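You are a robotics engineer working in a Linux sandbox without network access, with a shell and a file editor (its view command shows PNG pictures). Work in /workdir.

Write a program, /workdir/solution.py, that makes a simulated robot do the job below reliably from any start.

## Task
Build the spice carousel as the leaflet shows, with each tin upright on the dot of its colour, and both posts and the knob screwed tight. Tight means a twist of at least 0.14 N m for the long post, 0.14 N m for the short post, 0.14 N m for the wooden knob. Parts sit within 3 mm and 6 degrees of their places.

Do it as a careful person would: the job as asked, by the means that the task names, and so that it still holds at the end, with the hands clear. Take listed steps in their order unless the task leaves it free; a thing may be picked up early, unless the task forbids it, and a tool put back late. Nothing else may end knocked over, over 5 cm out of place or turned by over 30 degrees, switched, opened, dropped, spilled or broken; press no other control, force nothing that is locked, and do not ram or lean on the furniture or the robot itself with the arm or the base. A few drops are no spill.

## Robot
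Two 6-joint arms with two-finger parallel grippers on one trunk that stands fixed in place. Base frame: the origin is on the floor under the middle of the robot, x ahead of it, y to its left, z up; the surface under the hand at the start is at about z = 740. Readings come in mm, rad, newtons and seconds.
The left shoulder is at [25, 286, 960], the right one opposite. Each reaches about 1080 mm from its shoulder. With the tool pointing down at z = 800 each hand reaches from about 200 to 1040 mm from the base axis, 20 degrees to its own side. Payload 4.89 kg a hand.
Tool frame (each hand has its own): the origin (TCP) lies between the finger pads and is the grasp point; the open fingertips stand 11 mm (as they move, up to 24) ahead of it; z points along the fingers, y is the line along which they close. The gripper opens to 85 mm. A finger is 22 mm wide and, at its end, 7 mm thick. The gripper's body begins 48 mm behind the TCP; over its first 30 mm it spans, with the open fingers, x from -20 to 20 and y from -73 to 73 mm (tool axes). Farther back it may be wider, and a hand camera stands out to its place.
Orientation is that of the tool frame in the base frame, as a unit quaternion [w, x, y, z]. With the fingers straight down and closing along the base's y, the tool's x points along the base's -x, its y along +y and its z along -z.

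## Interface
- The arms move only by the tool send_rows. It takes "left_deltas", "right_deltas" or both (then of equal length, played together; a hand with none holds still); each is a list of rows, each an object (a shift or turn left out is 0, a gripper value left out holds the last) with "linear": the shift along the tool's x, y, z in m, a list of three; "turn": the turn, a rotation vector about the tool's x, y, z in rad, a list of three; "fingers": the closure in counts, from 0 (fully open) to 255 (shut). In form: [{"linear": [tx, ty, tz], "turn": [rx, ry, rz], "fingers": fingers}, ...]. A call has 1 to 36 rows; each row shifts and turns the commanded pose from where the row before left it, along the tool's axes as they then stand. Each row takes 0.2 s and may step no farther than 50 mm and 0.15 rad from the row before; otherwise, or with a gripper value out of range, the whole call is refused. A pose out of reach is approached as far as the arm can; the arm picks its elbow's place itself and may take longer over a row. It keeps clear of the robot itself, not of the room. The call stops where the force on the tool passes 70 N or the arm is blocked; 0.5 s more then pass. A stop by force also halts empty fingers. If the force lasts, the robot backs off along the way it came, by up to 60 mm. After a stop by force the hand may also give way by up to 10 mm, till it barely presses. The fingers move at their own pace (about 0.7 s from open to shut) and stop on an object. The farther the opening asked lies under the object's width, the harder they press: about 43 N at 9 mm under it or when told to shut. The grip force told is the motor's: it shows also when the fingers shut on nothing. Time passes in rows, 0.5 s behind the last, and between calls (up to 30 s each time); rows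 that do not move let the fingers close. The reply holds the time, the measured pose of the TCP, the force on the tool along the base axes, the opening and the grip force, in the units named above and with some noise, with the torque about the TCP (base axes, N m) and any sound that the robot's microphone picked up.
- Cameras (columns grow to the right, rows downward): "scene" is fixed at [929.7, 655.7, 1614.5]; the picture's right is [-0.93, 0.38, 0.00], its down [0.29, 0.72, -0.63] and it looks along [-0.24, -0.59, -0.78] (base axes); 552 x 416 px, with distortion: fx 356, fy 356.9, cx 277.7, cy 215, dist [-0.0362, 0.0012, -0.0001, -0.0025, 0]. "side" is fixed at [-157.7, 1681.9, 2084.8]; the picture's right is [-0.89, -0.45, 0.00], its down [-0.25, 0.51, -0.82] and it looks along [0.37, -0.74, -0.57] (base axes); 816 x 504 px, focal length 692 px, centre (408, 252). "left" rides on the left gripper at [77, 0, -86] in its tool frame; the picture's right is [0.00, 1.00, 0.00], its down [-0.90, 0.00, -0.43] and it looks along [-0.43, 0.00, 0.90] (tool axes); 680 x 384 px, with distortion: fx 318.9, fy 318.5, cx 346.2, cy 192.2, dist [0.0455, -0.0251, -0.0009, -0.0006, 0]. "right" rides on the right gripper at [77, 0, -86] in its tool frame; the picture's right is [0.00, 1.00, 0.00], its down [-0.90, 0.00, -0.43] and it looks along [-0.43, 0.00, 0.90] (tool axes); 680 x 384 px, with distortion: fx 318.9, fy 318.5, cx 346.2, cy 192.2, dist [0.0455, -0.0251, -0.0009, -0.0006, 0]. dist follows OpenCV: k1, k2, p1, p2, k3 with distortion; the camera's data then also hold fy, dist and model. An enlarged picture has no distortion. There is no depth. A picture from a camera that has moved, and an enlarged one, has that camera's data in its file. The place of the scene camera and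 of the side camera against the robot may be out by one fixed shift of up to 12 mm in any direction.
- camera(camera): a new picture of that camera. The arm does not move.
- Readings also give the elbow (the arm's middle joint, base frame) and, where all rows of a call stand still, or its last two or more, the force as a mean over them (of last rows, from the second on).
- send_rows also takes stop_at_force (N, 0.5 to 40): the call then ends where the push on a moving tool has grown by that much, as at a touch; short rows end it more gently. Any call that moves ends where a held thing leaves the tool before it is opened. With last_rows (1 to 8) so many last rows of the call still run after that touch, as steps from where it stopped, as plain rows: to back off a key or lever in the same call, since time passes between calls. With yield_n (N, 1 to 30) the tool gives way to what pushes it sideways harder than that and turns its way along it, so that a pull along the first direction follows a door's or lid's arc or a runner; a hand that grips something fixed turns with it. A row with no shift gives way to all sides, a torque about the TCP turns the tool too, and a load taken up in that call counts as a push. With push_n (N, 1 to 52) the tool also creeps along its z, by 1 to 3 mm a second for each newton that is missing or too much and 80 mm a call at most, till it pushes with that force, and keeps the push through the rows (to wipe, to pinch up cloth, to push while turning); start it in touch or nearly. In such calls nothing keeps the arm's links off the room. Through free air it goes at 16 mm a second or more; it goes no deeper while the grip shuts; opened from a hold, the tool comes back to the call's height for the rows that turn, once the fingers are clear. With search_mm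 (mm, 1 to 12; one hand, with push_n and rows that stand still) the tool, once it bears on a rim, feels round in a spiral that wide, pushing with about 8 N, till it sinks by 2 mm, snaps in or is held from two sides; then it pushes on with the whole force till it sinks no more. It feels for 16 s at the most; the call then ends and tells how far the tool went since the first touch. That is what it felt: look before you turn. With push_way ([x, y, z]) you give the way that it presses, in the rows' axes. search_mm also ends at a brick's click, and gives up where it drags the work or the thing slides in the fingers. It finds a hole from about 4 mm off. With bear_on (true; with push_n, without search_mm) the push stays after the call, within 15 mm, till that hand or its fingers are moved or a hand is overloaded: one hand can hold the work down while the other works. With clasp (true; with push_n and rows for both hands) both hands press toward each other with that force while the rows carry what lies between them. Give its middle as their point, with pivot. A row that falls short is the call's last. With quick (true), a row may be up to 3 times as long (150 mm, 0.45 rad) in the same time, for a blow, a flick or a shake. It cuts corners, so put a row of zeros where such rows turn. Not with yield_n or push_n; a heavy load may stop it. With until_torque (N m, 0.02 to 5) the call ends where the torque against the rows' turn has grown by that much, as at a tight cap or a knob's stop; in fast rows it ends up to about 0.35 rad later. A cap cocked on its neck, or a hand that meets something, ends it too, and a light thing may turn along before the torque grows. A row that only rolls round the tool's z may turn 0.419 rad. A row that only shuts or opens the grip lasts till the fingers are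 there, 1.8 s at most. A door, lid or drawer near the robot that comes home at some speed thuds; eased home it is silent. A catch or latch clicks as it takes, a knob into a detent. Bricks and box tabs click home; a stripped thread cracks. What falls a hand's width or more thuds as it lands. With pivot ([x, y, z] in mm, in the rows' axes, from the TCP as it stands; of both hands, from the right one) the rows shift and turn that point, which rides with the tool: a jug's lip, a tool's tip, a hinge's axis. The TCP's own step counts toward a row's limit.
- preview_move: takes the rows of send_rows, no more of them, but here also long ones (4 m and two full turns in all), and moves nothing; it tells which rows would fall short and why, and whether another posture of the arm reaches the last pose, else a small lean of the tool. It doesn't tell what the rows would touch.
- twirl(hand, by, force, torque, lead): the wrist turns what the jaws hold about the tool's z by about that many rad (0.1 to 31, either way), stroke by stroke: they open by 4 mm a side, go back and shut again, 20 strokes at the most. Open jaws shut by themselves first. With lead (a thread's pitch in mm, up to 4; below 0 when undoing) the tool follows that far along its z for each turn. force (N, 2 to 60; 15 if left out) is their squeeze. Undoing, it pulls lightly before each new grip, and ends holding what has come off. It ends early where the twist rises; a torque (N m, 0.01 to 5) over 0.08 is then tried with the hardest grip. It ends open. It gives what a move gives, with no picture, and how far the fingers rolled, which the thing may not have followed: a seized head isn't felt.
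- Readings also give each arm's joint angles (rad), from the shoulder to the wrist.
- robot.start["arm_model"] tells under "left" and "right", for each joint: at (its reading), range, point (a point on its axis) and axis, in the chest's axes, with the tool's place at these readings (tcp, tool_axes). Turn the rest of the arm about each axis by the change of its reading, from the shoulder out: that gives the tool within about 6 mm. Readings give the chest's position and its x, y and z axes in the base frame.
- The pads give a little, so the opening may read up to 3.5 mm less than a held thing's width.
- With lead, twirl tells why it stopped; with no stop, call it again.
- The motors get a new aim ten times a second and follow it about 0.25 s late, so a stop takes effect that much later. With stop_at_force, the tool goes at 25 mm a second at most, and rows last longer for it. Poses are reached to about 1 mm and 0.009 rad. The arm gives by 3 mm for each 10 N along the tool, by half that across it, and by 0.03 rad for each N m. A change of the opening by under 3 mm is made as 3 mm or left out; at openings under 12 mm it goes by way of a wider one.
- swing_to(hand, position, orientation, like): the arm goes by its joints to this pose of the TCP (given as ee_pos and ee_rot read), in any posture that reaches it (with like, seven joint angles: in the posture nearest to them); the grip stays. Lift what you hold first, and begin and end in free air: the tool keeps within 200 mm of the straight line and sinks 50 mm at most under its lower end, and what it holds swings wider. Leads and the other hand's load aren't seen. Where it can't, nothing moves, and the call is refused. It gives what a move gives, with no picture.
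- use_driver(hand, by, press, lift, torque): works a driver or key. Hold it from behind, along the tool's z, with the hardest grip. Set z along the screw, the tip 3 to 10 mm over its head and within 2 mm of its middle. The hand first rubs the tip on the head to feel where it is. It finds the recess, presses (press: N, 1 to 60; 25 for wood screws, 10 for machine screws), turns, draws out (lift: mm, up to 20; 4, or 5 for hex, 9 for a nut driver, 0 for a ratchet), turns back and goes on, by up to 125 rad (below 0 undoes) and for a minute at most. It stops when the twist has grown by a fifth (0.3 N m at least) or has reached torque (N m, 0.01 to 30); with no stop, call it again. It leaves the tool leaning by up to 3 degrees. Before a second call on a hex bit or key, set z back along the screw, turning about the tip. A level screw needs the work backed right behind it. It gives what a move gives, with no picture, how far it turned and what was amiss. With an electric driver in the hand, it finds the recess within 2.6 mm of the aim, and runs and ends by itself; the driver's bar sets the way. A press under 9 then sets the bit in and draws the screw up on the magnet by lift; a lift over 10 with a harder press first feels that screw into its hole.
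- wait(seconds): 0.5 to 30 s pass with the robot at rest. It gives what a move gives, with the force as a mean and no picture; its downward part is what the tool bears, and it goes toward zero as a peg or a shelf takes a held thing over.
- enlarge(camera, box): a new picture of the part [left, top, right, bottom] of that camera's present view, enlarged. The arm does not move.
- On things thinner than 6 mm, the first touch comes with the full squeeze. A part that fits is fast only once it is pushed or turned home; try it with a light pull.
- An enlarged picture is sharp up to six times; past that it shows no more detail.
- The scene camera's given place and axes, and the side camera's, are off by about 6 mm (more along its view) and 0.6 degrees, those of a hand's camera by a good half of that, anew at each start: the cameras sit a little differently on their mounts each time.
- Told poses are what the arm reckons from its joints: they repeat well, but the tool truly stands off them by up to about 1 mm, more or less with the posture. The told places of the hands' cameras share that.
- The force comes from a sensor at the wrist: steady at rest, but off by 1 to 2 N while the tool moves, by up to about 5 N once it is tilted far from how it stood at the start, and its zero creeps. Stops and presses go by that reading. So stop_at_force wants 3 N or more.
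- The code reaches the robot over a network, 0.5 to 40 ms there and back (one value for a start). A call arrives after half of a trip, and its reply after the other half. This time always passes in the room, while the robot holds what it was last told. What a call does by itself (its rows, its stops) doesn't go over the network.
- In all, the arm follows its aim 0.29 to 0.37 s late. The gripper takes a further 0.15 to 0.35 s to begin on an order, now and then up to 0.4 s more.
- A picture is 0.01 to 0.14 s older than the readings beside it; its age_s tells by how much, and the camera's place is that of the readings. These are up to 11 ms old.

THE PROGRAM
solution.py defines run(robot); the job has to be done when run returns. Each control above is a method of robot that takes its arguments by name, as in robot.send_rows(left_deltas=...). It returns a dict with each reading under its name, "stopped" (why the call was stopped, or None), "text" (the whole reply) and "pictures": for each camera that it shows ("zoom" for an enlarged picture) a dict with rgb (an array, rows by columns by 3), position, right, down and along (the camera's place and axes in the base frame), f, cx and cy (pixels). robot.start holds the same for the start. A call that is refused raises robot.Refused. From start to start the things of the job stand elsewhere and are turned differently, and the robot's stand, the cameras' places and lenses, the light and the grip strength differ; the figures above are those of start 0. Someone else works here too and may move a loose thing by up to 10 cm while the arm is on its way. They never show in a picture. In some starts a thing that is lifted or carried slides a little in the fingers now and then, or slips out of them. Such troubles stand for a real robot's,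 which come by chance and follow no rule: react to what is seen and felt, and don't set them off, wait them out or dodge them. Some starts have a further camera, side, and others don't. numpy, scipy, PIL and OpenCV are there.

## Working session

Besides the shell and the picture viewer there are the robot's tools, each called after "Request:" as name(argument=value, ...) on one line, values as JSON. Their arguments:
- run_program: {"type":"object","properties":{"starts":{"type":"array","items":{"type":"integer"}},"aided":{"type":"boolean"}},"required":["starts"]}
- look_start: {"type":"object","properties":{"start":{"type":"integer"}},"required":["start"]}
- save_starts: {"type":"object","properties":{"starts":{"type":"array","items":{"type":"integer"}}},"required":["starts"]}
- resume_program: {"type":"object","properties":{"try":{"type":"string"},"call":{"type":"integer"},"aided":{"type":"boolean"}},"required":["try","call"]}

Start 0 reads:
t: 0.0
left_ee_pos: [537.7, 157.9, 1067.4]
left_ee_rot: [0.0, 0.0, 1.0, -0.001]
left_ft_force: [0.0, 0.0, 0.0]
left_torque: [0.0, 0.0, 0.0]
left_width: 85.0
left_grip_force: 0.0
left_joint angles: [0.253, 0.101, 0.0, 1.658, 1.761, 1.569, 0.253]
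left_elbow: [99.9, 402.0, 1383.0]
right_ee_pos: [593.9, -374.4, 998.2]
right_ee_rot: [0.0, 0.0, 1.0, 0.0]
right_ft_force: [0.0, 0.0, 0.0]
right_torque: [0.0, 0.0, 0.0]
right_width: 85.0
right_grip_force: 0.1
right_joint angles: [-0.168, 0.126, 0.0, 1.815, 1.941, 1.571, -0.168]
right_elbow: [112.9, -421.9, 1382.1]
chest position: [-0.1, -0.1, 960.1]
chest axes: [[1.0, 0.0, 0.0], [0.0, 1.0, 0.0], [0.0, 0.0, 1.0]]
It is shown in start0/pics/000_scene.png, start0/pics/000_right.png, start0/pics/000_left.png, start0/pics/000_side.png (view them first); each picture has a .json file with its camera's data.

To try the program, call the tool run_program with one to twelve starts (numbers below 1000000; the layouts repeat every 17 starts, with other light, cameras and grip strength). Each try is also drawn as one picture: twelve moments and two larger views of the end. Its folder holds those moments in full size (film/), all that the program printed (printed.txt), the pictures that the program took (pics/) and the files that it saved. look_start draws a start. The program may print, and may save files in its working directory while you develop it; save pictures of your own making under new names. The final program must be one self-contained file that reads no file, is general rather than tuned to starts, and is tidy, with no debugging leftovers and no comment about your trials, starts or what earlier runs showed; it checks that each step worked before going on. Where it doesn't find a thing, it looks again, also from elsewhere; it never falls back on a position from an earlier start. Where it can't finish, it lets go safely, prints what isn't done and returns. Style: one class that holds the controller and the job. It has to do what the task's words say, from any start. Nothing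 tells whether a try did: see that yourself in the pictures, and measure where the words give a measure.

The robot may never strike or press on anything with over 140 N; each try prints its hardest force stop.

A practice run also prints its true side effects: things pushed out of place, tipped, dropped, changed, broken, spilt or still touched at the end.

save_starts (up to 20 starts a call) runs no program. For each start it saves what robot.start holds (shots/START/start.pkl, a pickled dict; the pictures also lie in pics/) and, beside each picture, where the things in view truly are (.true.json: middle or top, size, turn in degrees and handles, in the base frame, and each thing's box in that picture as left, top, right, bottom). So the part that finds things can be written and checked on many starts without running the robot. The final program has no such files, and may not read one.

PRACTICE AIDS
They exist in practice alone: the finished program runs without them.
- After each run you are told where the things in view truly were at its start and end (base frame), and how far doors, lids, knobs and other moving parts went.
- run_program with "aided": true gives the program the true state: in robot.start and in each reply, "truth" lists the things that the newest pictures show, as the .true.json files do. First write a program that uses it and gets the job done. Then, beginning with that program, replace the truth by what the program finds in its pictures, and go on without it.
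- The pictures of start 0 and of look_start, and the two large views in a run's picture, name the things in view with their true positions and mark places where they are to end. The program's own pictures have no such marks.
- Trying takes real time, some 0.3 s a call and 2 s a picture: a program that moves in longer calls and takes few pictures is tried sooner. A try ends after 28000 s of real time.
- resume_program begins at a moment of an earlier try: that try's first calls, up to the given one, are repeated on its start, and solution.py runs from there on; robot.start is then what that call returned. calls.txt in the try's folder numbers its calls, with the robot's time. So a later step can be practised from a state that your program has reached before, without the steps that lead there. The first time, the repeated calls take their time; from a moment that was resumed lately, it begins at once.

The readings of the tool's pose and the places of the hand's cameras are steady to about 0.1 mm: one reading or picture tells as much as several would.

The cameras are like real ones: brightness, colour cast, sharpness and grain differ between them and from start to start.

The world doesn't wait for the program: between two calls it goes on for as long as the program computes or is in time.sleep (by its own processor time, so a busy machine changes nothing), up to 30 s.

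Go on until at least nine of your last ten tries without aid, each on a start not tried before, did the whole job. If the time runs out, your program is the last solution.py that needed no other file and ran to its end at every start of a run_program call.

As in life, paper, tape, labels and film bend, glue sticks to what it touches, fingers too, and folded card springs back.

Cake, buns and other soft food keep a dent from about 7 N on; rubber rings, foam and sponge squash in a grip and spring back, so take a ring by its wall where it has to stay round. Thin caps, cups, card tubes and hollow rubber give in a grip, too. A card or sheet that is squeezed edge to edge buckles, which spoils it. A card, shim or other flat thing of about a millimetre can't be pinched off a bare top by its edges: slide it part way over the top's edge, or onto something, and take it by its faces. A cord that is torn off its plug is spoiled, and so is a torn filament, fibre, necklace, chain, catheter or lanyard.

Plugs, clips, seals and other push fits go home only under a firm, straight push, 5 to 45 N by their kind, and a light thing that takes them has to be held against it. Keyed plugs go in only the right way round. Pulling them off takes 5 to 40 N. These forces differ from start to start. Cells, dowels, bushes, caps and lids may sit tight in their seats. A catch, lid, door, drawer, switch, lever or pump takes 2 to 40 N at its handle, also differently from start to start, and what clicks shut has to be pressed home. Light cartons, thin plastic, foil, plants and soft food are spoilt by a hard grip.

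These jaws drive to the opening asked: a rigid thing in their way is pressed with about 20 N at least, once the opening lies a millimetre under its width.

```bash
cd /workdir; ls -laR . | head -60; cat start0/pics/*.json; nproc; python3 -c "import cv2,scipy,numpy;print(cv2.__version__,scipy.__version__,numpy.__version__)"; pip list 2>/dev/null
```

```text
.:
total 16
drwxr-xr-x  4 agent agent 4096 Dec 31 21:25 .
drwxr-xr-x 22 root  root  4096 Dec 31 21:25 ..
drwxr-xr-x  2 agent agent 4096 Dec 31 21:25 pics
drwxr-xr-x  3 agent agent 4096 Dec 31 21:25 start0

./pics:
total 8
drwxr-xr-x 2 agent agent 4096 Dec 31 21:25 .
drwxr-xr-x 4 agent agent 4096 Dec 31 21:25 ..

./start0:
total 12
drwxr-xr-x 3 agent agent 4096 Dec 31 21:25 .
drwxr-xr-x 4 agent agent 4096 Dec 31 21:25 ..
drwxr-xr-x 2 agent agent 4096 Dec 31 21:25 pics

./start0/pics:
total 1684
drwxr-xr-x 2 agent agent   4096 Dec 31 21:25 .
drwxr-xr-x 3 agent agent   4096 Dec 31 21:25 ..
-rw-r--r-- 1 agent agent    270 Jan  1  1970 000_left.json
-rw-r--r-- 1 agent agent 325302 Jan  1  1970 000_left.png
-rw-r--r-- 1 agent agent    272 Jan  1  1970 000_right.json
-rw-r--r-- 1 agent agent 377110 Jan  1  1970 000_right.png
-rw-r--r-- 1 agent agent    275 Jan  1  1970 000_scene.json
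-rw-r--r-- 1 agent agent 373143 Jan  1  1970 000_scene.png
-rw-r--r-- 1 agent agent    199 Jan  1  1970 000_side.json
-rw-r--r-- 1 agent agent 610452 Jan  1  1970 000_side.png
{"position": [459.7, 157.1, 1153.3], "right": [-0.002, 1.0, -0.002], "down": [0.9024, 0.0027, 0.431], "along": [0.431, -0.001, -0.9024], "f": 318.9, "cx": 346.2, "cy": 192.2, "fy": 318.5, "dist": [0.0455, -0.0251, -0.0009, -0.0006, 0], "model": "radial", "age_s": 0.022}{"position": [516.3, -374.2, 1083.3], "right": [-0.0016, 1.0, -0.0007], "down": [0.9024, 0.0018, 0.4309], "along": [0.4309, 0.0, -0.9024], "f": 318.9, "cx": 346.2, "cy": 192.2, "fy": 318.5, "dist": [0.0455, -0.0251, -0.0009, -0.0006, 0], "model": "radial", "age_s": 0.048}{"position": [929.7, 655.7, 1614.5], "right": [-0.927, 0.3751, 0.0], "down": [0.2909, 0.7189, -0.6313], "along": [-0.2368, -0.5852, -0.7756], "f": 356.0, "cx": 277.7, "cy": 215.0, "fy": 356.9, "dist": [-0.0362, 0.0012, -0.0001, -0.0025, 0], "model": "radial", "age_s": 0.047}{"position": [-157.7, 1681.9, 2084.8], "right": [-0.8939, -0.4484, 0.0], "down": [-0.2549, 0.5082, -0.8227], "along": [0.3689, -0.7354, -0.5685], "f": 692.4, "cx": 408.0, "cy": 252.0, "age_s": 0.059}2
4.12.0 1.16.1 2.3.5
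```

View /workdir/start0/pics/000_scene.png

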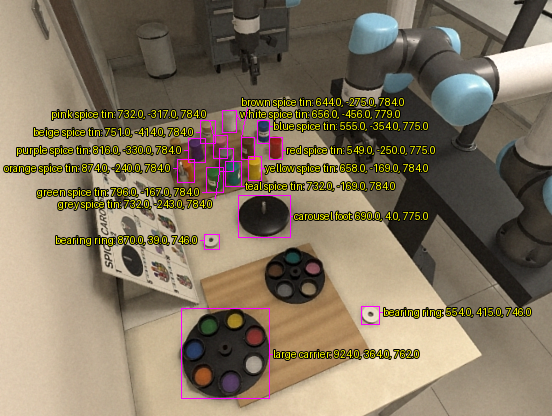

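View /workdir/start0/pics/000_right.png

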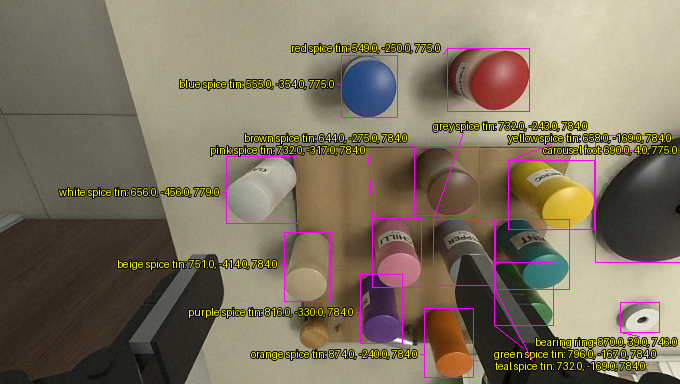

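View /workdir/start0/pics/000_left.png

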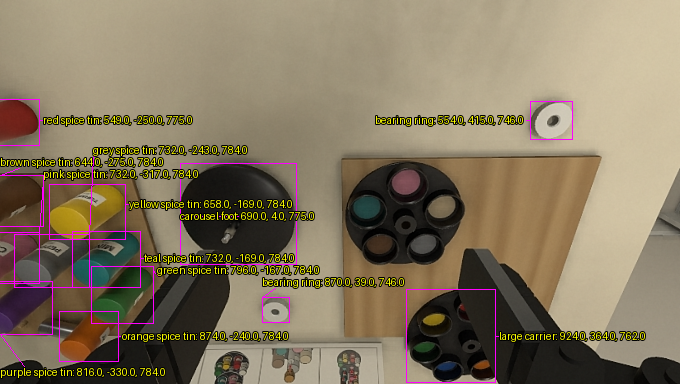

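View /workdir/start0/pics/000_side.png

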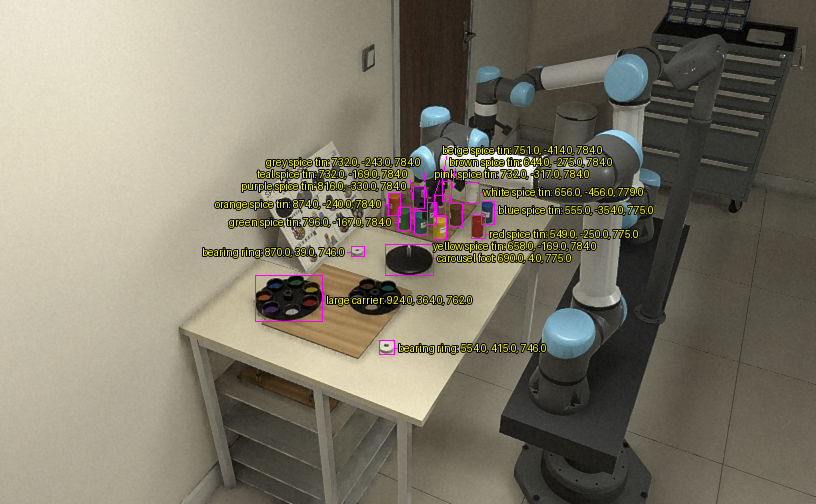

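Request:
save_starts(starts=[0,1,2,3,4,5,6,7,8,9,10,11,12,13,14,15,16])

```text
shots/0: start.pkl, pics/000_scene.true.json, pics/000_right.true.json, pics/000_left.true.json, pics/000_side.true.json
shots/1: start.pkl, pics/000_scene.true.json, pics/000_right.true.json, pics/000_left.true.json, pics/000_side.true.json
shots/2: start.pkl, pics/000_scene.true.json, pics/000_right.true.json, pics/000_left.true.json, pics/000_side.true.json
shots/3: start.pkl, pics/000_scene.true.json, pics/000_right.true.json, pics/000_left.true.json, pics/000_side.true.json
shots/4: start.pkl, pics/000_scene.true.json, pics/000_right.true.json, pics/000_left.true.json, pics/000_side.true.json
shots/5: start.pkl, pics/000_scene.true.json, pics/000_right.true.json, pics/000_left.true.json, pics/000_side.true.json
shots/6: start.pkl, pics/000_scene.true.json, pics/000_right.true.json, pics/000_left.true.json, pics/000_side.true.json
shots/7: start.pkl, pics/000_scene.true.json, pics/000_right.true.json, pics/000_left.true.json, pics/000_side.true.json
shots/8: start.pkl, pics/000_scene.true.json, pics/000_right.true.json, pics/000_left.true.json, pics/000_side.true.json
shots/9: start.pkl, pics/000_scene.true.json, pics/000_right.true.json, pics/000_left.true.json, pics/000_side.true.json
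shots/10: start.pkl, pics/000_scene.true.json, pics/000_right.true.json, pics/000_left.true.json, pics/000_side.true.json
shots/11: start.pkl, pics/000_scene.true.json, pics/000_right.true.json, pics/000_left.true.json, pics/000_side.true.json
shots/12: start.pkl, pics/000_scene.true.json, pics/000_right.true.json, pics/000_left.true.json, pics/000_side.true.json
shots/13: start.pkl, pics/000_scene.true.json, pics/000_right.true.json, pics/000_left.true.json, pics/000_side.true.json
shots/14: start.pkl, pics/000_scene.true.json, pics/000_right.true.json, pics/000_left.true.json, pics/000_side.true.json
shots/15: start.pkl, pics/000_scene.true.json, pics/000_right.true.json, pics/000_left.true.json, pics/000_side.true.json
shots/16: start.pkl, pics/000_scene.true.json, pics/000_right.true.json, pics/000_left.true.json, pics/000_side.true.json
```

```bash
cd /workdir; ls -R shots/0; cat shots/0/pics/000_right.true.json; echo; cat shots/0/pics/000_scene.true.json; python3 -c "
import pickle
d=pickle.load(open('shots/0/start.pkl','rb'))
for k,v in d.items():
    if k=='pictures':
        for c,p in v.items(): print(c,{a:(b if a!='rgb' else b.shape) for a,b in p.items()})
    else: print(k,repr(v))
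"
```

```text
shots/0:
pics
start.pkl

shots/0/pics:
000_left.json
000_left.png
000_left.true.json
000_right.json
000_right.png
000_right.true.json
000_scene.json
000_scene.png
000_scene.true.json
000_side.json
000_side.png
000_side.true.json
{"time_s": 0.0, "things": [{"name": "carousel foot", "centre": [690.0, 4.0, 775.0], "size": [160.0, 160.0, 69.0], "yaw": -131.0, "tilt": 0, "foot_top_z": [740.0, 809.0], "box": [595, 135, 696, 262]}, {"name": "bearing ring", "centre": [870.0, 39.0, 746.0], "size": [44.0, 44.0, 12.0], "yaw": -153.0, "tilt": 0, "foot_top_z": [740.0, 752.0], "box": [620, 302, 659, 332]}, {"name": "red spice tin", "centre": [549.0, -250.0, 775.0], "size": [44.0, 44.0, 70.0], "yaw": 27.0, "tilt": 0, "foot_top_z": [740.0, 810.0], "box": [447, 48, 529, 111]}, {"name": "yellow spice tin", "centre": [658.0, -169.0, 784.0], "size": [44.0, 44.0, 70.0], "yaw": -90.0, "tilt": 0, "foot_top_z": [749.0, 819.0], "box": [508, 160, 594, 229]}, {"name": "green spice tin", "centre": [796.0, -167.0, 784.0], "size": [44.0, 44.0, 70.0], "yaw": 110.0, "tilt": 0, "foot_top_z": [749.0, 819.0], "box": [494, 262, 553, 325]}, {"name": "blue spice tin", "centre": [555.0, -354.0, 775.0], "size": [44.0, 44.0, 70.0], "yaw": 165.0, "tilt": 0, "foot_top_z": [740.0, 810.0], "box": [341, 55, 397, 117]}, {"name": "orange spice tin", "centre": [874.0, -240.0, 784.0], "size": [44.0, 44.0, 70.0], "yaw": 128.0, "tilt": 0, "foot_top_z": [749.0, 819.0], "box": [424, 308, 473, 377]}, {"name": "purple spice tin", "centre": [816.0, -330.0, 784.0], "size": [44.0, 44.0, 70.0], "yaw": 6.0, "tilt": 0, "foot_top_z": [749.0, 819.0], "box": [360, 274, 402, 343]}, {"name": "white spice tin", "centre": [656.0, -456.0, 779.0], "size": [44.0, 44.0, 70.0], "yaw": -56.0, "tilt": 13, "foot_top_z": [738.0, 820.0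], "box": [226, 156, 297, 223]}, {"name": "large carrier", "centre": [924.0, 364.0, 762.0], "size": [206.0, 206.0, 26.0], "yaw": -86.0, "tilt": 0, "foot_top_z": [749.0, 775.0]}, {"name": "bearing ring", "centre": [554.0, 415.0, 746.0], "size": [44.0, 44.0, 12.0], "yaw": 172.0, "tilt": 0, "foot_top_z": [740.0, 752.0]}, {"name": "pink spice tin", "centre": [732.0, -317.0, 784.0], "size": [44.0, 44.0, 70.0], "yaw": -90.0, "tilt": 0, "foot_top_z": [749.0, 819.0], "box": [372, 218, 421, 287]}, {"name": "teal spice tin", "centre": [732.0, -169.0, 784.0], "size": [44.0, 44.0, 70.0], "yaw": -90.0, "tilt": 0, "foot_top_z": [749.0, 819.0], "box": [495, 219, 569, 289]}, {"name": "brown spice tin", "centre": [644.0, -275.0, 784.0], "size": [44.0, 44.0, 70.0], "yaw": 91.0, "tilt": 0, "foot_top_z": [749.0, 819.0], "box": [414, 147, 479, 215]}, {"name": "grey spice tin", "centre": [732.0, -243.0, 784.0], "size": [44.0, 44.0, 70.0], "yaw": -90.0, "tilt": 0, "foot_top_z": [749.0, 819.0], "box": [433, 219, 494, 285]}, {"name": "beige spice tin", "centre": [751.0, -414.0, 784.0], "size": [44.0, 44.0, 70.0], "yaw": 129.0, "tilt": 0, "foot_top_z": [749.0, 819.0], "box": [284, 232, 330, 301]}]}
{"time_s": 0.0, "things": [{"name": "carousel foot", "centre": [690.0, 4.0, 775.0], "size": [160.0, 160.0, 69.0], "yaw": -131.0, "tilt": 0, "foot_top_z": [740.0, 809.0], "box": [238, 195, 290, 237]}, {"name": "bearing ring", "centre": [870.0, 39.0, 746.0], "size": [44.0, 44.0, 12.0], "yaw": -153.0, "tilt": 0, "foot_top_z": [740.0, 752.0], "box": [204, 234, 219, 249]}, {"name": "red spice tin", "centre": [549.0, -250.0, 775.0], "size": [44.0, 44.0, 70.0], "yaw": 27.0, "tilt": 0, "foot_top_z": [740.0, 810.0], "box": [269, 137, 282, 159]}, {"name": "yellow spice tin", "centre": [658.0, -169.0, 784.0], "size":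 [44.0, 44.0, 70.0], "yaw": -90.0, "tilt": 0, "foot_top_z": [749.0, 819.0], "box": [248, 156, 261, 180]}, {"name": "green spice tin", "centre": [796.0, -167.0, 784.0], "size": [44.0, 44.0, 70.0], "yaw": 110.0, "tilt": 0, "foot_top_z": [749.0, 819.0], "box": [206, 167, 223, 192]}, {"name": "blue spice tin", "centre": [555.0, -354.0, 775.0], "size": [44.0, 44.0, 70.0], "yaw": 165.0, "tilt": 0, "foot_top_z": [740.0, 810.0], "box": [257, 120, 269, 143]}, {"name": "orange spice tin", "centre": [874.0, -240.0, 784.0], "size": [44.0, 44.0, 70.0], "yaw": 128.0, "tilt": 0, "foot_top_z": [749.0, 819.0], "box": [177, 159, 194, 182]}, {"name": "purple spice tin", "centre": [816.0, -330.0, 784.0], "size": [44.0, 44.0, 70.0], "yaw": 6.0, "tilt": 0, "foot_top_z": [749.0, 819.0], "box": [188, 138, 205, 162]}, {"name": "white spice tin", "centre": [656.0, -456.0, 779.0], "size": [44.0, 44.0, 70.0], "yaw": -56.0, "tilt": 13, "foot_top_z": [738.0, 820.0], "box": [222, 110, 236, 132]}, {"name": "large carrier", "centre": [924.0, 364.0, 762.0], "size": [206.0, 206.0, 26.0], "yaw": -86.0, "tilt": 0, "foot_top_z": [749.0, 775.0], "box": [181, 308, 269, 398]}, {"name": "bearing ring", "centre": [554.0, 415.0, 746.0], "size": [44.0, 44.0, 12.0], "yaw": 172.0, "tilt": 0, "foot_top_z": [740.0, 752.0], "box": [361, 306, 379, 324]}, {"name": "pink spice tin", "centre": [732.0, -317.0, 784.0], "size": [44.0, 44.0, 70.0], "yaw": -90.0, "tilt": 0, "foot_top_z": [749.0, 819.0], "box": [213, 135, 227, 158]}, {"name": "teal spice tin", "centre": [732.0, -169.0, 784.0], "size": [44.0, 44.0, 70.0], "yaw": -90.0, "tilt": 0, "foot_top_z": [749.0, 819.0], "box": [225, 161, 241, 186]}, {"name": "brown spice tin", "centre": [644.0, -275.0, 784.0], "size": [44.0, 44.0, 70.0], "yaw": 91.0, "tilt": 0, "foot_top_z":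 [749.0, 819.0], "box": [241, 137, 254, 159]}, {"name": "grey spice tin", "centre": [732.0, -243.0, 784.0], "size": [44.0, 44.0, 70.0], "yaw": -90.0, "tilt": 0, "foot_top_z": [749.0, 819.0], "box": [219, 148, 233, 171]}, {"name": "beige spice tin", "centre": [751.0, -414.0, 784.0], "size": [44.0, 44.0, 70.0], "yaw": 129.0, "tilt": 0, "foot_top_z": [749.0, 819.0], "box": [200, 120, 215, 143]}]}stopped None
text 't: 0.0\nleft_ee_pos: [537.7, 157.9, 1067.4]\nleft_ee_rot: [0.0, 0.0, 1.0, -0.001]\nleft_ft_force: [0.0, 0.0, 0.0]\nleft_torque: [0.0, 0.0, 0.0]\nleft_width: 85.0\nleft_grip_force: 0.0\nleft_joint angles: [0.253, 0.101, 0.0, 1.658, 1.761, 1.569, 0.253]\nleft_elbow: [99.9, 402.0, 1383.0]\nright_ee_pos: [593.9, -374.4, 998.2]\nright_ee_rot: [0.0, 0.0, 1.0, 0.0]\nright_ft_force: [0.0, 0.0, 0.0]\nright_torque: [0.0, 0.0, 0.0]\nright_width: 85.0\nright_grip_force: 0.1\nright_joint angles: [-0.168, 0.126, 0.0, 1.815, 1.941, 1.571, -0.168]\nright_elbow: [112.9, -421.9, 1382.1]\nchest position: [-0.1, -0.1, 960.1]\nchest axes: [[1.0, 0.0, 0.0], [0.0, 1.0, 0.0], [0.0, 0.0, 1.0]]'
t 0.0
left_ee_pos [537.7, 157.9, 1067.4]
left_ee_rot [0.0, 0.0, 1.0, -0.001]
left_ft_force [0.0, 0.0, 0.0]
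left_torque [0.0, 0.0, 0.0]
left_width 85.0
left_grip_force 0.0
left_joint angles [0.253, 0.101, 0.0, 1.658, 1.761, 1.569, 0.253]
left_elbow [99.9, 402.0, 1383.0]
right_ee_pos [593.9, -374.4, 998.2]
right_ee_rot [0.0, 0.0, 1.0, 0.0]
right_ft_force [0.0, 0.0, 0.0]
right_torque [0.0, 0.0, 0.0]
right_width 85.0
right_grip_force 0.1
right_joint angles [-0.168, 0.126, 0.0, 1.815, 1.941, 1.571, -0.168]
right_elbow [112.9, -421.9, 1382.1]
chest position [-0.1, -0.1, 960.1]
chest axes [[1.0, 0.0, 0.0], [0.0, 1.0, 0.0], [0.0, 0.0, 1.0]]
scene {'position': array([ 929.7,  655.7, 1614.5]), 'right': array([-0.927 ,  0.3751,  0.    ]), 'down': array([ 0.2909,  0.7189, -0.6313]), 'along': array([-0.2368, -0.5852, -0.7756]), 'f': 356.0, 'cx': 277.7, 'cy': 215.0, 'fy': 356.9, 'dist': array([-0.0362,  0.0012, -0.0001, -0.0025,  0.    ]), 'model': 'radial', 'age_s': 0.047, 'rgb': (416, 552, 3)}
right {'position': array([ 516.3, -374.2, 1083.3]), 'right': array([-1.6e-03,  1.0e+00, -7.0e-04]), 'down': array([0.9024, 0.0018, 0.4309]), 'along': array([ 0.4309,  0.    , -0.9024]), 'f': 318.9, 'cx': 346.2, 'cy': 192.2, 'fy': 318.5, 'dist': array([ 0.0455, -0.0251, -0.0009, -0.0006,  0.    ]), 'model': 'radial', 'age_s': 0.048, 'rgb': (384, 680, 3)}
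left {'position': array([ 459.7,  157.1, 1153.3]), 'right': array([-0.002,  1.   , -0.002]), 'down': array([0.9024, 0.0027, 0.431 ]), 'along': array([ 0.431 , -0.001 , -0.9024]), 'f': 318.9, 'cx': 346.2, 'cy': 192.2, 'fy': 318.5, 'dist': array([ 0.0455, -0.0251, -0.0009, -0.0006,  0.    ]), 'model': 'radial', 'age_s': 0.022, 'rgb': (384, 680, 3)}
side {'position': array([-157.7, 1681.9, 2084.8]), 'right': array([-0.8939, -0.4484,  0.    ]), 'down': array([-0.2549,  0.5082, -0.8227]), 'along': array([ 0.3689, -0.7354, -0.5685]), 'f': 692.4, 'cx': 408.0, 'cy': 252.0, 'age_s': 0.059, 'rgb': (504, 816, 3)}
arm_model {'left': {'at': [0.2529, 0.10123, 0.0, 1.65841, 1.76051, 1.56923, 0.25307], 'range': [[-2.96706, 2.96706], [-1.65806, 1.95477], [0.0, 0.0], [0.03491, 2.86234], [-1.15192, 4.76475], [-2.96706, 2.96706], [-3.05433, 3.05433]], 'point': [[60.0, 420.0, 0.0], [25.5, 286.4, 0.0], [25.5, 286.4, 0.0], [99.8, 402.5, 422.8], [472.6, 306.2, 349.2], [440.9, 183.2, 349.2], [537.7, 158.0, 249.3]], 'axis': [[0.0, 0.0, -1.0], [0.2501, 0.9682, 0.0], [0.0, 0.0, 0.0], [0.2501, 0.9682, 0.0], [-0.2501, -0.9682, 0.0], [0.9682, -0.2501, 0.0009], [-0.0004, 0.0018, 1.0]], 'slides': [False, False, False, False, False, False, False], 'tcp': [537.8, 157.8, 107.3], 'tool_axes': [[-1.0, -0.0003, -0.0004], [-0.0003, 1.0, -0.0018], [0.0004, -0.0018, -1.0]]}, 'right': {'at': [-0.1672, 0.12479, 0.0, 1.81479, 1.94011, 1.57149, -0.16738], 'range': [[-2.96706, 2.96706], [-1.65806, 1.95477], [0.0, 0.0], [0.03491, 2.86234], [-1.15192, 4.76475], [-2.96706, 2.96706], [-3.05433, 3.05433]], 'point': [[60.0, -420.0, 0.0], [83.0, -283.9, 0.0], [83.0, -283.9, 0.0], [113.4, -421.9, 421.7], [473.9, -482.8, 280.3], [495.0, -357.5, 280.3], [593.7, -374.3, 180.4]], 'axis': [[0.0, 0.0, 1.0], [0.1664, 0.9861, 0.0],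 [0.0, 0.0, 0.0], [0.1664, 0.9861, 0.0], [-0.1664, -0.9861, 0.0], [-0.9861, 0.1664, -0.0004], [0.0002, -0.0007, -1.0]], 'slides': [False, False, False, False, False, False, False], 'tcp': [593.7, -374.4, 38.3], 'tool_axes': [[-1.0, -0.0002, -0.0002], [-0.0002, 1.0, -0.0007], [0.0002, -0.0007, -1.0]]}}
```

```bash
cd /workdir; cat > dump.py <<'E'
import json,glob,pickle,sys
for s in range(17):
    T={}
    d=pickle.load(open(f'shots/{s}/start.pkl','rb'))
    print('==',s,list(d['pictures']),d['left_ee_pos'],d['right_ee_pos'],d['chest position'], {c:(p['rgb'].shape,p['f']) for c,p in d['pictures'].items()})
    for f in glob.glob(f'shots/{s}/pics/*.true.json'):
        for t in json.load(open(f))['things']:
            T[(t['name'],tuple(t['centre']))]=t
    for k,t in sorted(T.items()):
        print('   ',t['name'],t['centre'],t['size'] if 'tin' not in t['name'] else '',t['yaw'],t['tilt'],t['foot_top_z'],{a:b for a,b in t.items() if a not in('name','centre','size','yaw','tilt','foot_top_z','box')} or '')
E
python3 dump.py | head -150
python3 -c "
import cv2,numpy as np
ims=[cv2.resize(cv2.imread(f'shots/{s}/pics/000_scene.png'),(552,416)) for s in range(17)]
ims.append(ims[0]*0)
cv2.imwrite('m1.png',np.vstack([np.hstack(ims[i*3:i*3+3]) for i in range(3)]))
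cv2.imwrite('m2.png',np.vstack([np.hstack(ims[i*3:i*3+3]) for i in range(3,6)]))
"
```

```text
== 0 ['scene', 'right', 'left', 'side'] [537.7, 157.9, 1067.4] [593.9, -374.4, 998.2] [-0.1, -0.1, 960.1] {'scene': ((416, 552, 3), 356.0), 'right': ((384, 680, 3), 318.9), 'left': ((384, 680, 3), 318.9), 'side': ((504, 816, 3), 692.4)}
    bearing ring [554.0, 415.0, 746.0] [44.0, 44.0, 12.0] 172.0 0 [740.0, 752.0] 
    bearing ring [870.0, 39.0, 746.0] [44.0, 44.0, 12.0] -153.0 0 [740.0, 752.0] 
    beige spice tin [751.0, -414.0, 784.0]  129.0 0 [749.0, 819.0] 
    blue spice tin [555.0, -354.0, 775.0]  165.0 0 [740.0, 810.0] 
    brown spice tin [644.0, -275.0, 784.0]  91.0 0 [749.0, 819.0] 
    carousel foot [690.0, 4.0, 775.0] [160.0, 160.0, 69.0] -131.0 0 [740.0, 809.0] 
    green spice tin [796.0, -167.0, 784.0]  110.0 0 [749.0, 819.0] 
    grey spice tin [732.0, -243.0, 784.0]  -90.0 0 [749.0, 819.0] 
    large carrier [924.0, 364.0, 762.0] [206.0, 206.0, 26.0] -86.0 0 [749.0, 775.0] 
    orange spice tin [874.0, -240.0, 784.0]  128.0 0 [749.0, 819.0] 
    pink spice tin [732.0, -317.0, 784.0]  -90.0 0 [749.0, 819.0] 
    purple spice tin [816.0, -330.0, 784.0]  6.0 0 [749.0, 819.0] 
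    red spice tin [549.0, -250.0, 775.0]  27.0 0 [740.0, 810.0] 
    teal spice tin [732.0, -169.0, 784.0]  -90.0 0 [749.0, 819.0] 
    white spice tin [656.0, -456.0, 779.0]  -56.0 13 [738.0, 820.0] 
    yellow spice tin [658.0, -169.0, 784.0]  -90.0 0 [749.0, 819.0] 
== 1 ['scene', 'right', 'left', 'side'] [645.0, 385.4, 1067.6] [554.2, -85.5, 1041.0] [0.0, 0.0, 960.1] {'scene': ((416, 552, 3), 548.5), 'right': ((384, 680, 3), 318.9), 'left': ((384, 680, 3), 318.9), 'side': ((504, 816, 3), 692.4)}
    bearing ring [507.0, 534.0, 746.0] [44.0, 44.0, 12.0] -169.0 0 [740.0, 752.0] 
    bearing ring [797.0, 389.0, 755.0] [44.0, 44.0, 12.0] 85.0 0 [749.0, 761.0] 
    beige spice tin [756.0, -191.0, 784.0]  -90.0 0 [749.0, 819.0] 
    blue spice tin [470.0, -189.0, 775.0]  176.0 0 [740.0, 810.0] 
    brown spice tin [500.0, -15.0, 775.0]  24.0 0 [740.0, 810.0] 
    carousel foot [769.0, 199.0, 775.0] [160.0, 160.0, 69.0] -152.0 0 [740.0, 809.0] 
    green spice tin [756.0, 31.0, 784.0]  -90.0 0 [749.0, 819.0] 
    grey spice tin [682.0, -43.0, 784.0]  -90.0 0 [749.0, 819.0] 
    large carrier [786.0, 578.0, 762.0] [206.0, 206.0, 26.0] -90.0 0 [749.0, 775.0] 
    orange spice tin [756.0, -117.0, 784.0]  -90.0 0 [749.0, 819.0] 
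    pink spice tin [682.0, -117.0, 784.0]  -90.0 0 [749.0, 819.0] 
    purple spice tin [756.0, -43.0, 784.0]  -90.0 0 [749.0, 819.0] 
    red spice tin [495.0, -97.0, 775.0]  -46.0 0 [740.0, 810.0] 
    teal spice tin [689.0, 43.0, 784.0]  100.0 0 [749.0, 819.0] 
    white spice tin [684.0, -290.0, 762.0]  -175.0 90 [732.0, 792.0] 
    yellow spice tin [608.0, 31.0, 784.0]  -90.0 0 [749.0, 819.0] 
== 2 ['scene', 'right', 'left', 'side'] [681.2, 325.8, 1023.2] [542.2, -254.1, 1013.7] [0.2, -0.0, 960.1] {'scene': ((416, 552, 3), 468.0), 'right': ((384, 680, 3), 318.9), 'left': ((384, 680, 3), 318.9), 'side': ((504, 816, 3), 692.4)}
    bearing ring [633.0, 536.0, 752.0] [44.0, 44.0, 12.0] -158.0 16 [738.0, 765.0] 
    bearing ring [874.0, 282.0, 755.0] [44.0, 44.0, 12.0] 176.0 0 [749.0, 761.0] 
    beige spice tin [875.0, -300.0, 784.0]  141.0 0 [749.0, 819.0] 
    blue spice tin [589.0, -135.0, 775.0]  24.0 0 [740.0, 810.0] 
    brown spice tin [550.0, -283.0, 775.0]  56.0 0 [740.0, 810.0] 
    carousel foot [756.0, 120.0, 775.0] [160.0, 160.0, 69.0] -105.0 0 [740.0, 809.0] 
    green spice tin [856.0, -69.0, 784.0]  -90.0 0 [749.0, 819.0] 
    grey spice tin [782.0, -143.0, 784.0]  -90.0 0 [749.0, 819.0] 
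    large carrier [965.0, 471.0, 762.0] [206.0, 206.0, 26.0] 169.0 0 [749.0, 775.0] 
    orange spice tin [856.0, -217.0, 784.0]  -90.0 0 [749.0, 819.0] 
    pink spice tin [782.0, -217.0, 784.0]  -90.0 0 [749.0, 819.0] 
    purple spice tin [856.0, -143.0, 784.0]  -90.0 0 [749.0, 819.0] 
    red spice tin [692.0, -270.0, 784.0]  16.0 0 [749.0, 819.0] 
    teal spice tin [782.0, -69.0, 784.0]  -90.0 0 [749.0, 819.0] 
    white spice tin [751.0, -395.0, 762.0]  -3.0 90 [732.0, 792.0] 
    yellow spice tin [708.0, -69.0, 784.0]  -90.0 0 [749.0, 819.0] 
== 3 ['scene', 'right', 'left', 'side'] [508.3, 236.2, 1069.7] [551.7, -220.2, 1004.9] [-0.1, -0.2, 959.9] {'scene': ((416, 552, 3), 445.4), 'right': ((384, 680, 3), 318.9), 'left': ((384, 680, 3), 318.9), 'side': ((504, 816, 3), 692.4)}
    bearing ring [346.0, 455.0, 746.0] [44.0, 44.0, 12.0] -138.0 0 [740.0, 752.0] 
    bearing ring [776.0, 206.0, 746.0] [44.0, 44.0, 12.0] -58.0 0 [740.0, 752.0] 
    beige spice tin [725.0, -336.0, 762.0]  -178.0 90 [736.0, 789.0] 
    blue spice tin [470.0, -233.0, 775.0]  167.0 0 [740.0, 810.0] 
    brown spice tin [535.0, -340.0, 762.0]  176.0 90 [732.0, 792.0] 
    carousel foot [598.0, 168.0, 775.0] [160.0, 160.0, 69.0] 125.0 0 [740.0, 809.0] 
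    green spice tin [706.0, -19.0, 784.0]  -90.0 0 [749.0, 819.0] 
    grey spice tin [645.0, -91.0, 784.0]  83.0 0 [749.0, 819.0] 
    large carrier [736.0, 528.0, 762.0] [206.0, 206.0, 26.0] -90.0 0 [749.0, 775.0] 
    orange spice tin [716.0, -104.0, 784.0]  -67.0 0 [749.0, 819.0] 
    pink spice tin [632.0, -167.0, 784.0]  -90.0 0 [749.0, 819.0] 
    purple spice tin [881.0, -202.0, 762.0]  94.0 90 [737.0, 787.0] 
    red spice tin [445.0, -54.0, 775.0]  -107.0 0 [740.0, 810.0] 
    teal spice tin [632.0, -19.0, 784.0]  -90.0 0 [749.0, 819.0] 
    white spice tin [620.0, -274.0, 784.0]  6.0 0 [749.0, 819.0] 
    yellow spice tin [558.0, -19.0, 784.0]  -90.0 0 [749.0, 819.0] 
== 4 ['scene', 'right', 'left', 'side'] [583.1, 248.9, 1071.7] [645.9, -216.1, 1027.2] [0.2, -0.1, 960.0] {'scene': ((416, 552, 3), 384.3), 'right': ((384, 680, 3), 318.9), 'left': ((384, 680, 3), 318.9), 'side': ((504, 816, 3), 476.8)}
    bearing ring [331.0, 367.0, 746.0] [44.0, 44.0, 12.0] -70.0 0 [740.0, 752.0] 
    bearing ring [710.0, 361.0, 755.0] [44.0, 44.0, 12.0] 180.0 0 [749.0, 761.0] 
    beige spice tin [656.0, -241.0, 784.0]  -90.0 0 [749.0, 819.0] 
    blue spice tin [500.0, -107.0, 784.0]  -133.0 0 [749.0, 819.0] 
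    brown spice tin [508.0, -180.0, 784.0]  165.0 0 [749.0, 819.0] 
    carousel foot [628.0, 160.0, 775.0] [160.0, 160.0, 69.0] -53.0 0 [740.0, 809.0] 
    green spice tin [656.0, -19.0, 784.0]  -90.0 0 [749.0, 819.0] 
    grey spice tin [831.0, -95.0, 762.0]  90.0 90 [737.0, 787.0] 
    large carrier [686.0, 528.0, 762.0] [206.0, 206.0, 26.0] -90.0 0 [749.0, 775.0] 
    orange spice tin [585.0, -247.0, 784.0]  -177.0 0 [749.0, 819.0] 
    pink spice tin [582.0, -167.0, 784.0]  -90.0 0 [749.0, 819.0] 
    purple spice tin [726.0, -207.0, 784.0]  -35.0 0 [749.0, 819.0] 
    red spice tin [303.0, -190.0, 775.0]  166.0 0 [740.0, 810.0] 
    teal spice tin [582.0, -19.0, 784.0]  -90.0 0 [749.0, 819.0] 
    white spice tin [765.0, -275.0, 784.0]  91.0 0 [749.0, 819.0] 
    yellow spice tin [508.0, -19.0, 784.0]  -90.0 0 [749.0, 819.0] 
== 5 ['scene', 'right', 'left', 'side'] [623.3, 266.5, 1039.9] [642.4, -262.9, 1017.3] [-0.1, -0.0, 959.9] {'scene': ((416, 552, 3), 381.1), 'right': ((384, 680, 3), 318.9), 'left': ((384, 680, 3), 318.9), 'side': ((504, 816, 3), 640.2)}
    bearing ring [614.0, 494.0, 755.0] [44.0, 44.0, 12.0] 86.0 0 [749.0, 761.0] 
    bearing ring [850.0, 256.0, 755.0] [44.0, 44.0, 12.0] -150.0 0 [749.0, 761.0] 
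    beige spice tin [822.0, -335.0, 784.0]  -161.0 0 [749.0, 819.0] 
    blue spice tin [658.0, -267.0, 784.0]  -90.0 0 [749.0, 819.0] 
    brown spice tin [540.0, -359.0, 775.0]  136.0 0 [740.0, 810.0] 
    carousel foot [757.0, 42.0, 775.0] [160.0, 160.0, 69.0] 10.0 0 [740.0, 809.0] 
    green spice tin [806.0, -119.0, 784.0]  -90.0 0 [749.0, 819.0] 
    grey spice tin [732.0, -193.0, 784.0]  -90.0 0 [749.0, 819.0] 
    large carrier [910.0, 459.0, 762.0] [206.0, 206.0, 26.0] 3.0 0 [749.0, 775.0] 
    orange spice tin [738.0, -294.0, 784.0]  -10.0 0 [749.0, 819.0] 
    pink spice tin [899.0, -446.0, 762.0]  169.0 90 [737.0, 787.0] 
    purple spice tin [810.0, -234.0, 784.0]  164.0 0 [749.0, 819.0] 
    red spice tin [549.0, -230.0, 775.0]  -50.0 0 [740.0, 810.0] 
    teal spice tin [729.0, -96.0, 784.0]  -168.0 0 [749.0, 819.0] 
    white spice tin [738.0, -436.0, 762.0]  176.0 90 [737.0, 787.0] 
    yellow spice tin [658.0, -119.0, 784.0]  -90.0 0 [749.0, 819.0] 
== 6 ['scene', 'right', 'left', 'side'] [522.8, 199.6, 1055.6] [593.4, -333.7, 1016.8] [-0.1, 0.0, 960.0] {'scene': ((416, 552, 3), 398.3), 'right': ((384, 680, 3), 318.9), 'left': ((384, 680, 3), 318.9), 'side': ((504, 816, 3), 692.4)}
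    bearing ring [534.0, 412.0, 755.0] [44.0, 44.0, 12.0] 3.0 0 [749.0, 761.0] 
    bearing ring [788.0, 205.0, 755.0] [44.0, 44.0, 12.0] -90.0 0 [749.0, 761.0] 
    beige spice tin [700.0, -492.0, 762.0]  -2.0 90 [737.0, 787.0] 
    blue spice tin [451.0, -193.0, 775.0]  -18.0 0 [740.0, 810.0] 
    brown spice tin [539.0, -412.0, 784.0]  136.0 0 [749.0, 819.0] 
    carousel foot [723.0, 24.0, 775.0] [160.0, 160.0, 69.0] -15.0 0 [740.0, 809.0] 
    green spice tin [706.0, -169.0, 784.0]  -90.0 0 [749.0, 819.0] 
    grey spice tin [632.0, -243.0, 784.0]  -90.0 0 [749.0, 819.0] 
    large carrier [736.0, 378.0, 762.0] [206.0, 206.0, 26.0] -90.0 0 [749.0, 775.0] 
    orange spice tin [706.0, -317.0, 784.0]  -90.0 0 [749.0, 819.0] 
    pink spice tin [632.0, -317.0, 784.0]  -90.0 0 [749.0, 819.0] 
    purple spice tin [727.0, -248.0, 784.0]  -48.0 0 [749.0, 819.0] 
    red spice tin [566.0, -272.0, 784.0]  5.0 0 [749.0, 819.0] 
    teal spice tin [632.0, -169.0, 784.0]  -90.0 0 [749.0, 819.0] 
    white spice tin [609.0, -426.0, 784.0]  -104.0 0 [749.0, 819.0] 
    yellow spice tin [558.0, -169.0, 784.0]  -90.0 0 [749.0, 819.0] 
== 7 ['scene', 'right', 'left', 'side'] [508.3, 236.1, 1077.8] [705.8, -216.9, 996.5] [0.1, 0.1, 960.1] {'scene': ((416, 552, 3), 404.9), 'right': ((384, 680, 3), 318.9), 'left': ((384, 680, 3), 318.9), 'side': ((504, 816, 3), 692.4)}
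    bearing ring [616.0, 542.0, 755.0] [44.0, 44.0, 12.0] 108.0 0 [749.0, 761.0] 
    bearing ring [854.0, 297.0, 755.0] [44.0, 44.0, 12.0] 95.0 0 [749.0, 761.0] 
    beige spice tin [862.0, -301.0, 784.0]  80.0 0 [749.0, 819.0] 
    blue spice tin [566.0, -108.0, 775.0]  54.0 0 [740.0, 810.0] 
    brown spice tin [528.0, -238.0, 775.0]  -130.0 0 [740.0, 810.0] 
    carousel foot [740.0, 118.0, 775.0] [160.0, 160.0, 69.0] 111.0 0 [740.0, 809.0] 
    green spice tin [806.0, -69.0, 784.0]  -90.0 0 [749.0, 819.0] 
    grey spice tin [732.0, -143.0, 784.0]  -90.0 0 [749.0, 819.0] 
    large carrier [926.0, 475.0, 762.0] [206.0, 206.0, 26.0] 94.0 0 [749.0, 775.0] 
    orange spice tin [806.0, -217.0, 784.0]  -90.0 0 [749.0, 819.0] 
    pink spice tin [670.0, -394.0, 762.0]  180.0 90 [731.0, 794.0] 
    purple spice tin [726.0, -247.0, 784.0]  -94.0 0 [749.0, 819.0] 
    red spice tin [468.0, -134.0, 775.0]  -38.0 0 [740.0, 810.0] 
    teal spice tin [732.0, -69.0, 784.0]  -90.0 0 [749.0, 819.0] 
    white spice tin [775.0, -390.0, 762.0]  5.0 90 [737.0, 787.0] 
    yellow spice tin [658.0, -69.0, 784.0]  -90.0 0 [749.0, 819.0] 
== 8 ['scene', 'right', 'left', 'side'] [552.3, 96.7, 1081.4] [597.2, -294.1, 1014.2] [0.1, -0.1, 960.1] {'scene': ((416, 552, 3), 548.5), 'right': ((384, 680, 3), 318.9), 'left': ((384, 680, 3), 318.9), 'side': ((504, 816, 3), 625.3)}
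    bearing ring [382.0, 219.0, 746.0] [44.0, 44.0, 12.0] -42.0 0 [740.0, 752.0] 
    bearing ring [674.0, 214.0, 755.0] [44.0, 44.0, 12.0] -22.0 0 [749.0, 761.0] 
    beige spice tin [666.0, -417.0, 784.0]  148.0 0 [749.0, 819.0] 
    blue spice tin [310.0, -254.0, 775.0]  95.0 0 [740.0, 810.0] 
    brown spice tin [513.0, -361.0, 784.0]  -18.0 0 [749.0, 819.0] 
    carousel foot [570.0, 9.0, 775.0] [160.0, 160.0, 69.0] -137.0 0 [740.0, 809.0] 
    green spice tin [656.0, -169.0, 784.0]  -90.0 0 [749.0, 819.0] 
    grey spice tin [582.0, -243.0, 784.0]  -90.0 0 [749.0, 819.0] 
    large carrier [686.0, 378.0, 762.0] [206.0, 206.0, 26.0] -90.0 0 [749.0, 775.0] 
    orange spice tin [763.0, -251.0, 784.0]  -94.0 0 [749.0, 819.0] 
    pink spice tin [582.0, -317.0, 784.0]  -90.0 0 [749.0, 819.0] 
    purple spice tin [692.0, -235.0, 784.0]  178.0 0 [749.0, 819.0] 
    red spice tin [414.0, -253.0, 762.0]  89.0 90 [732.0, 792.0] 
```

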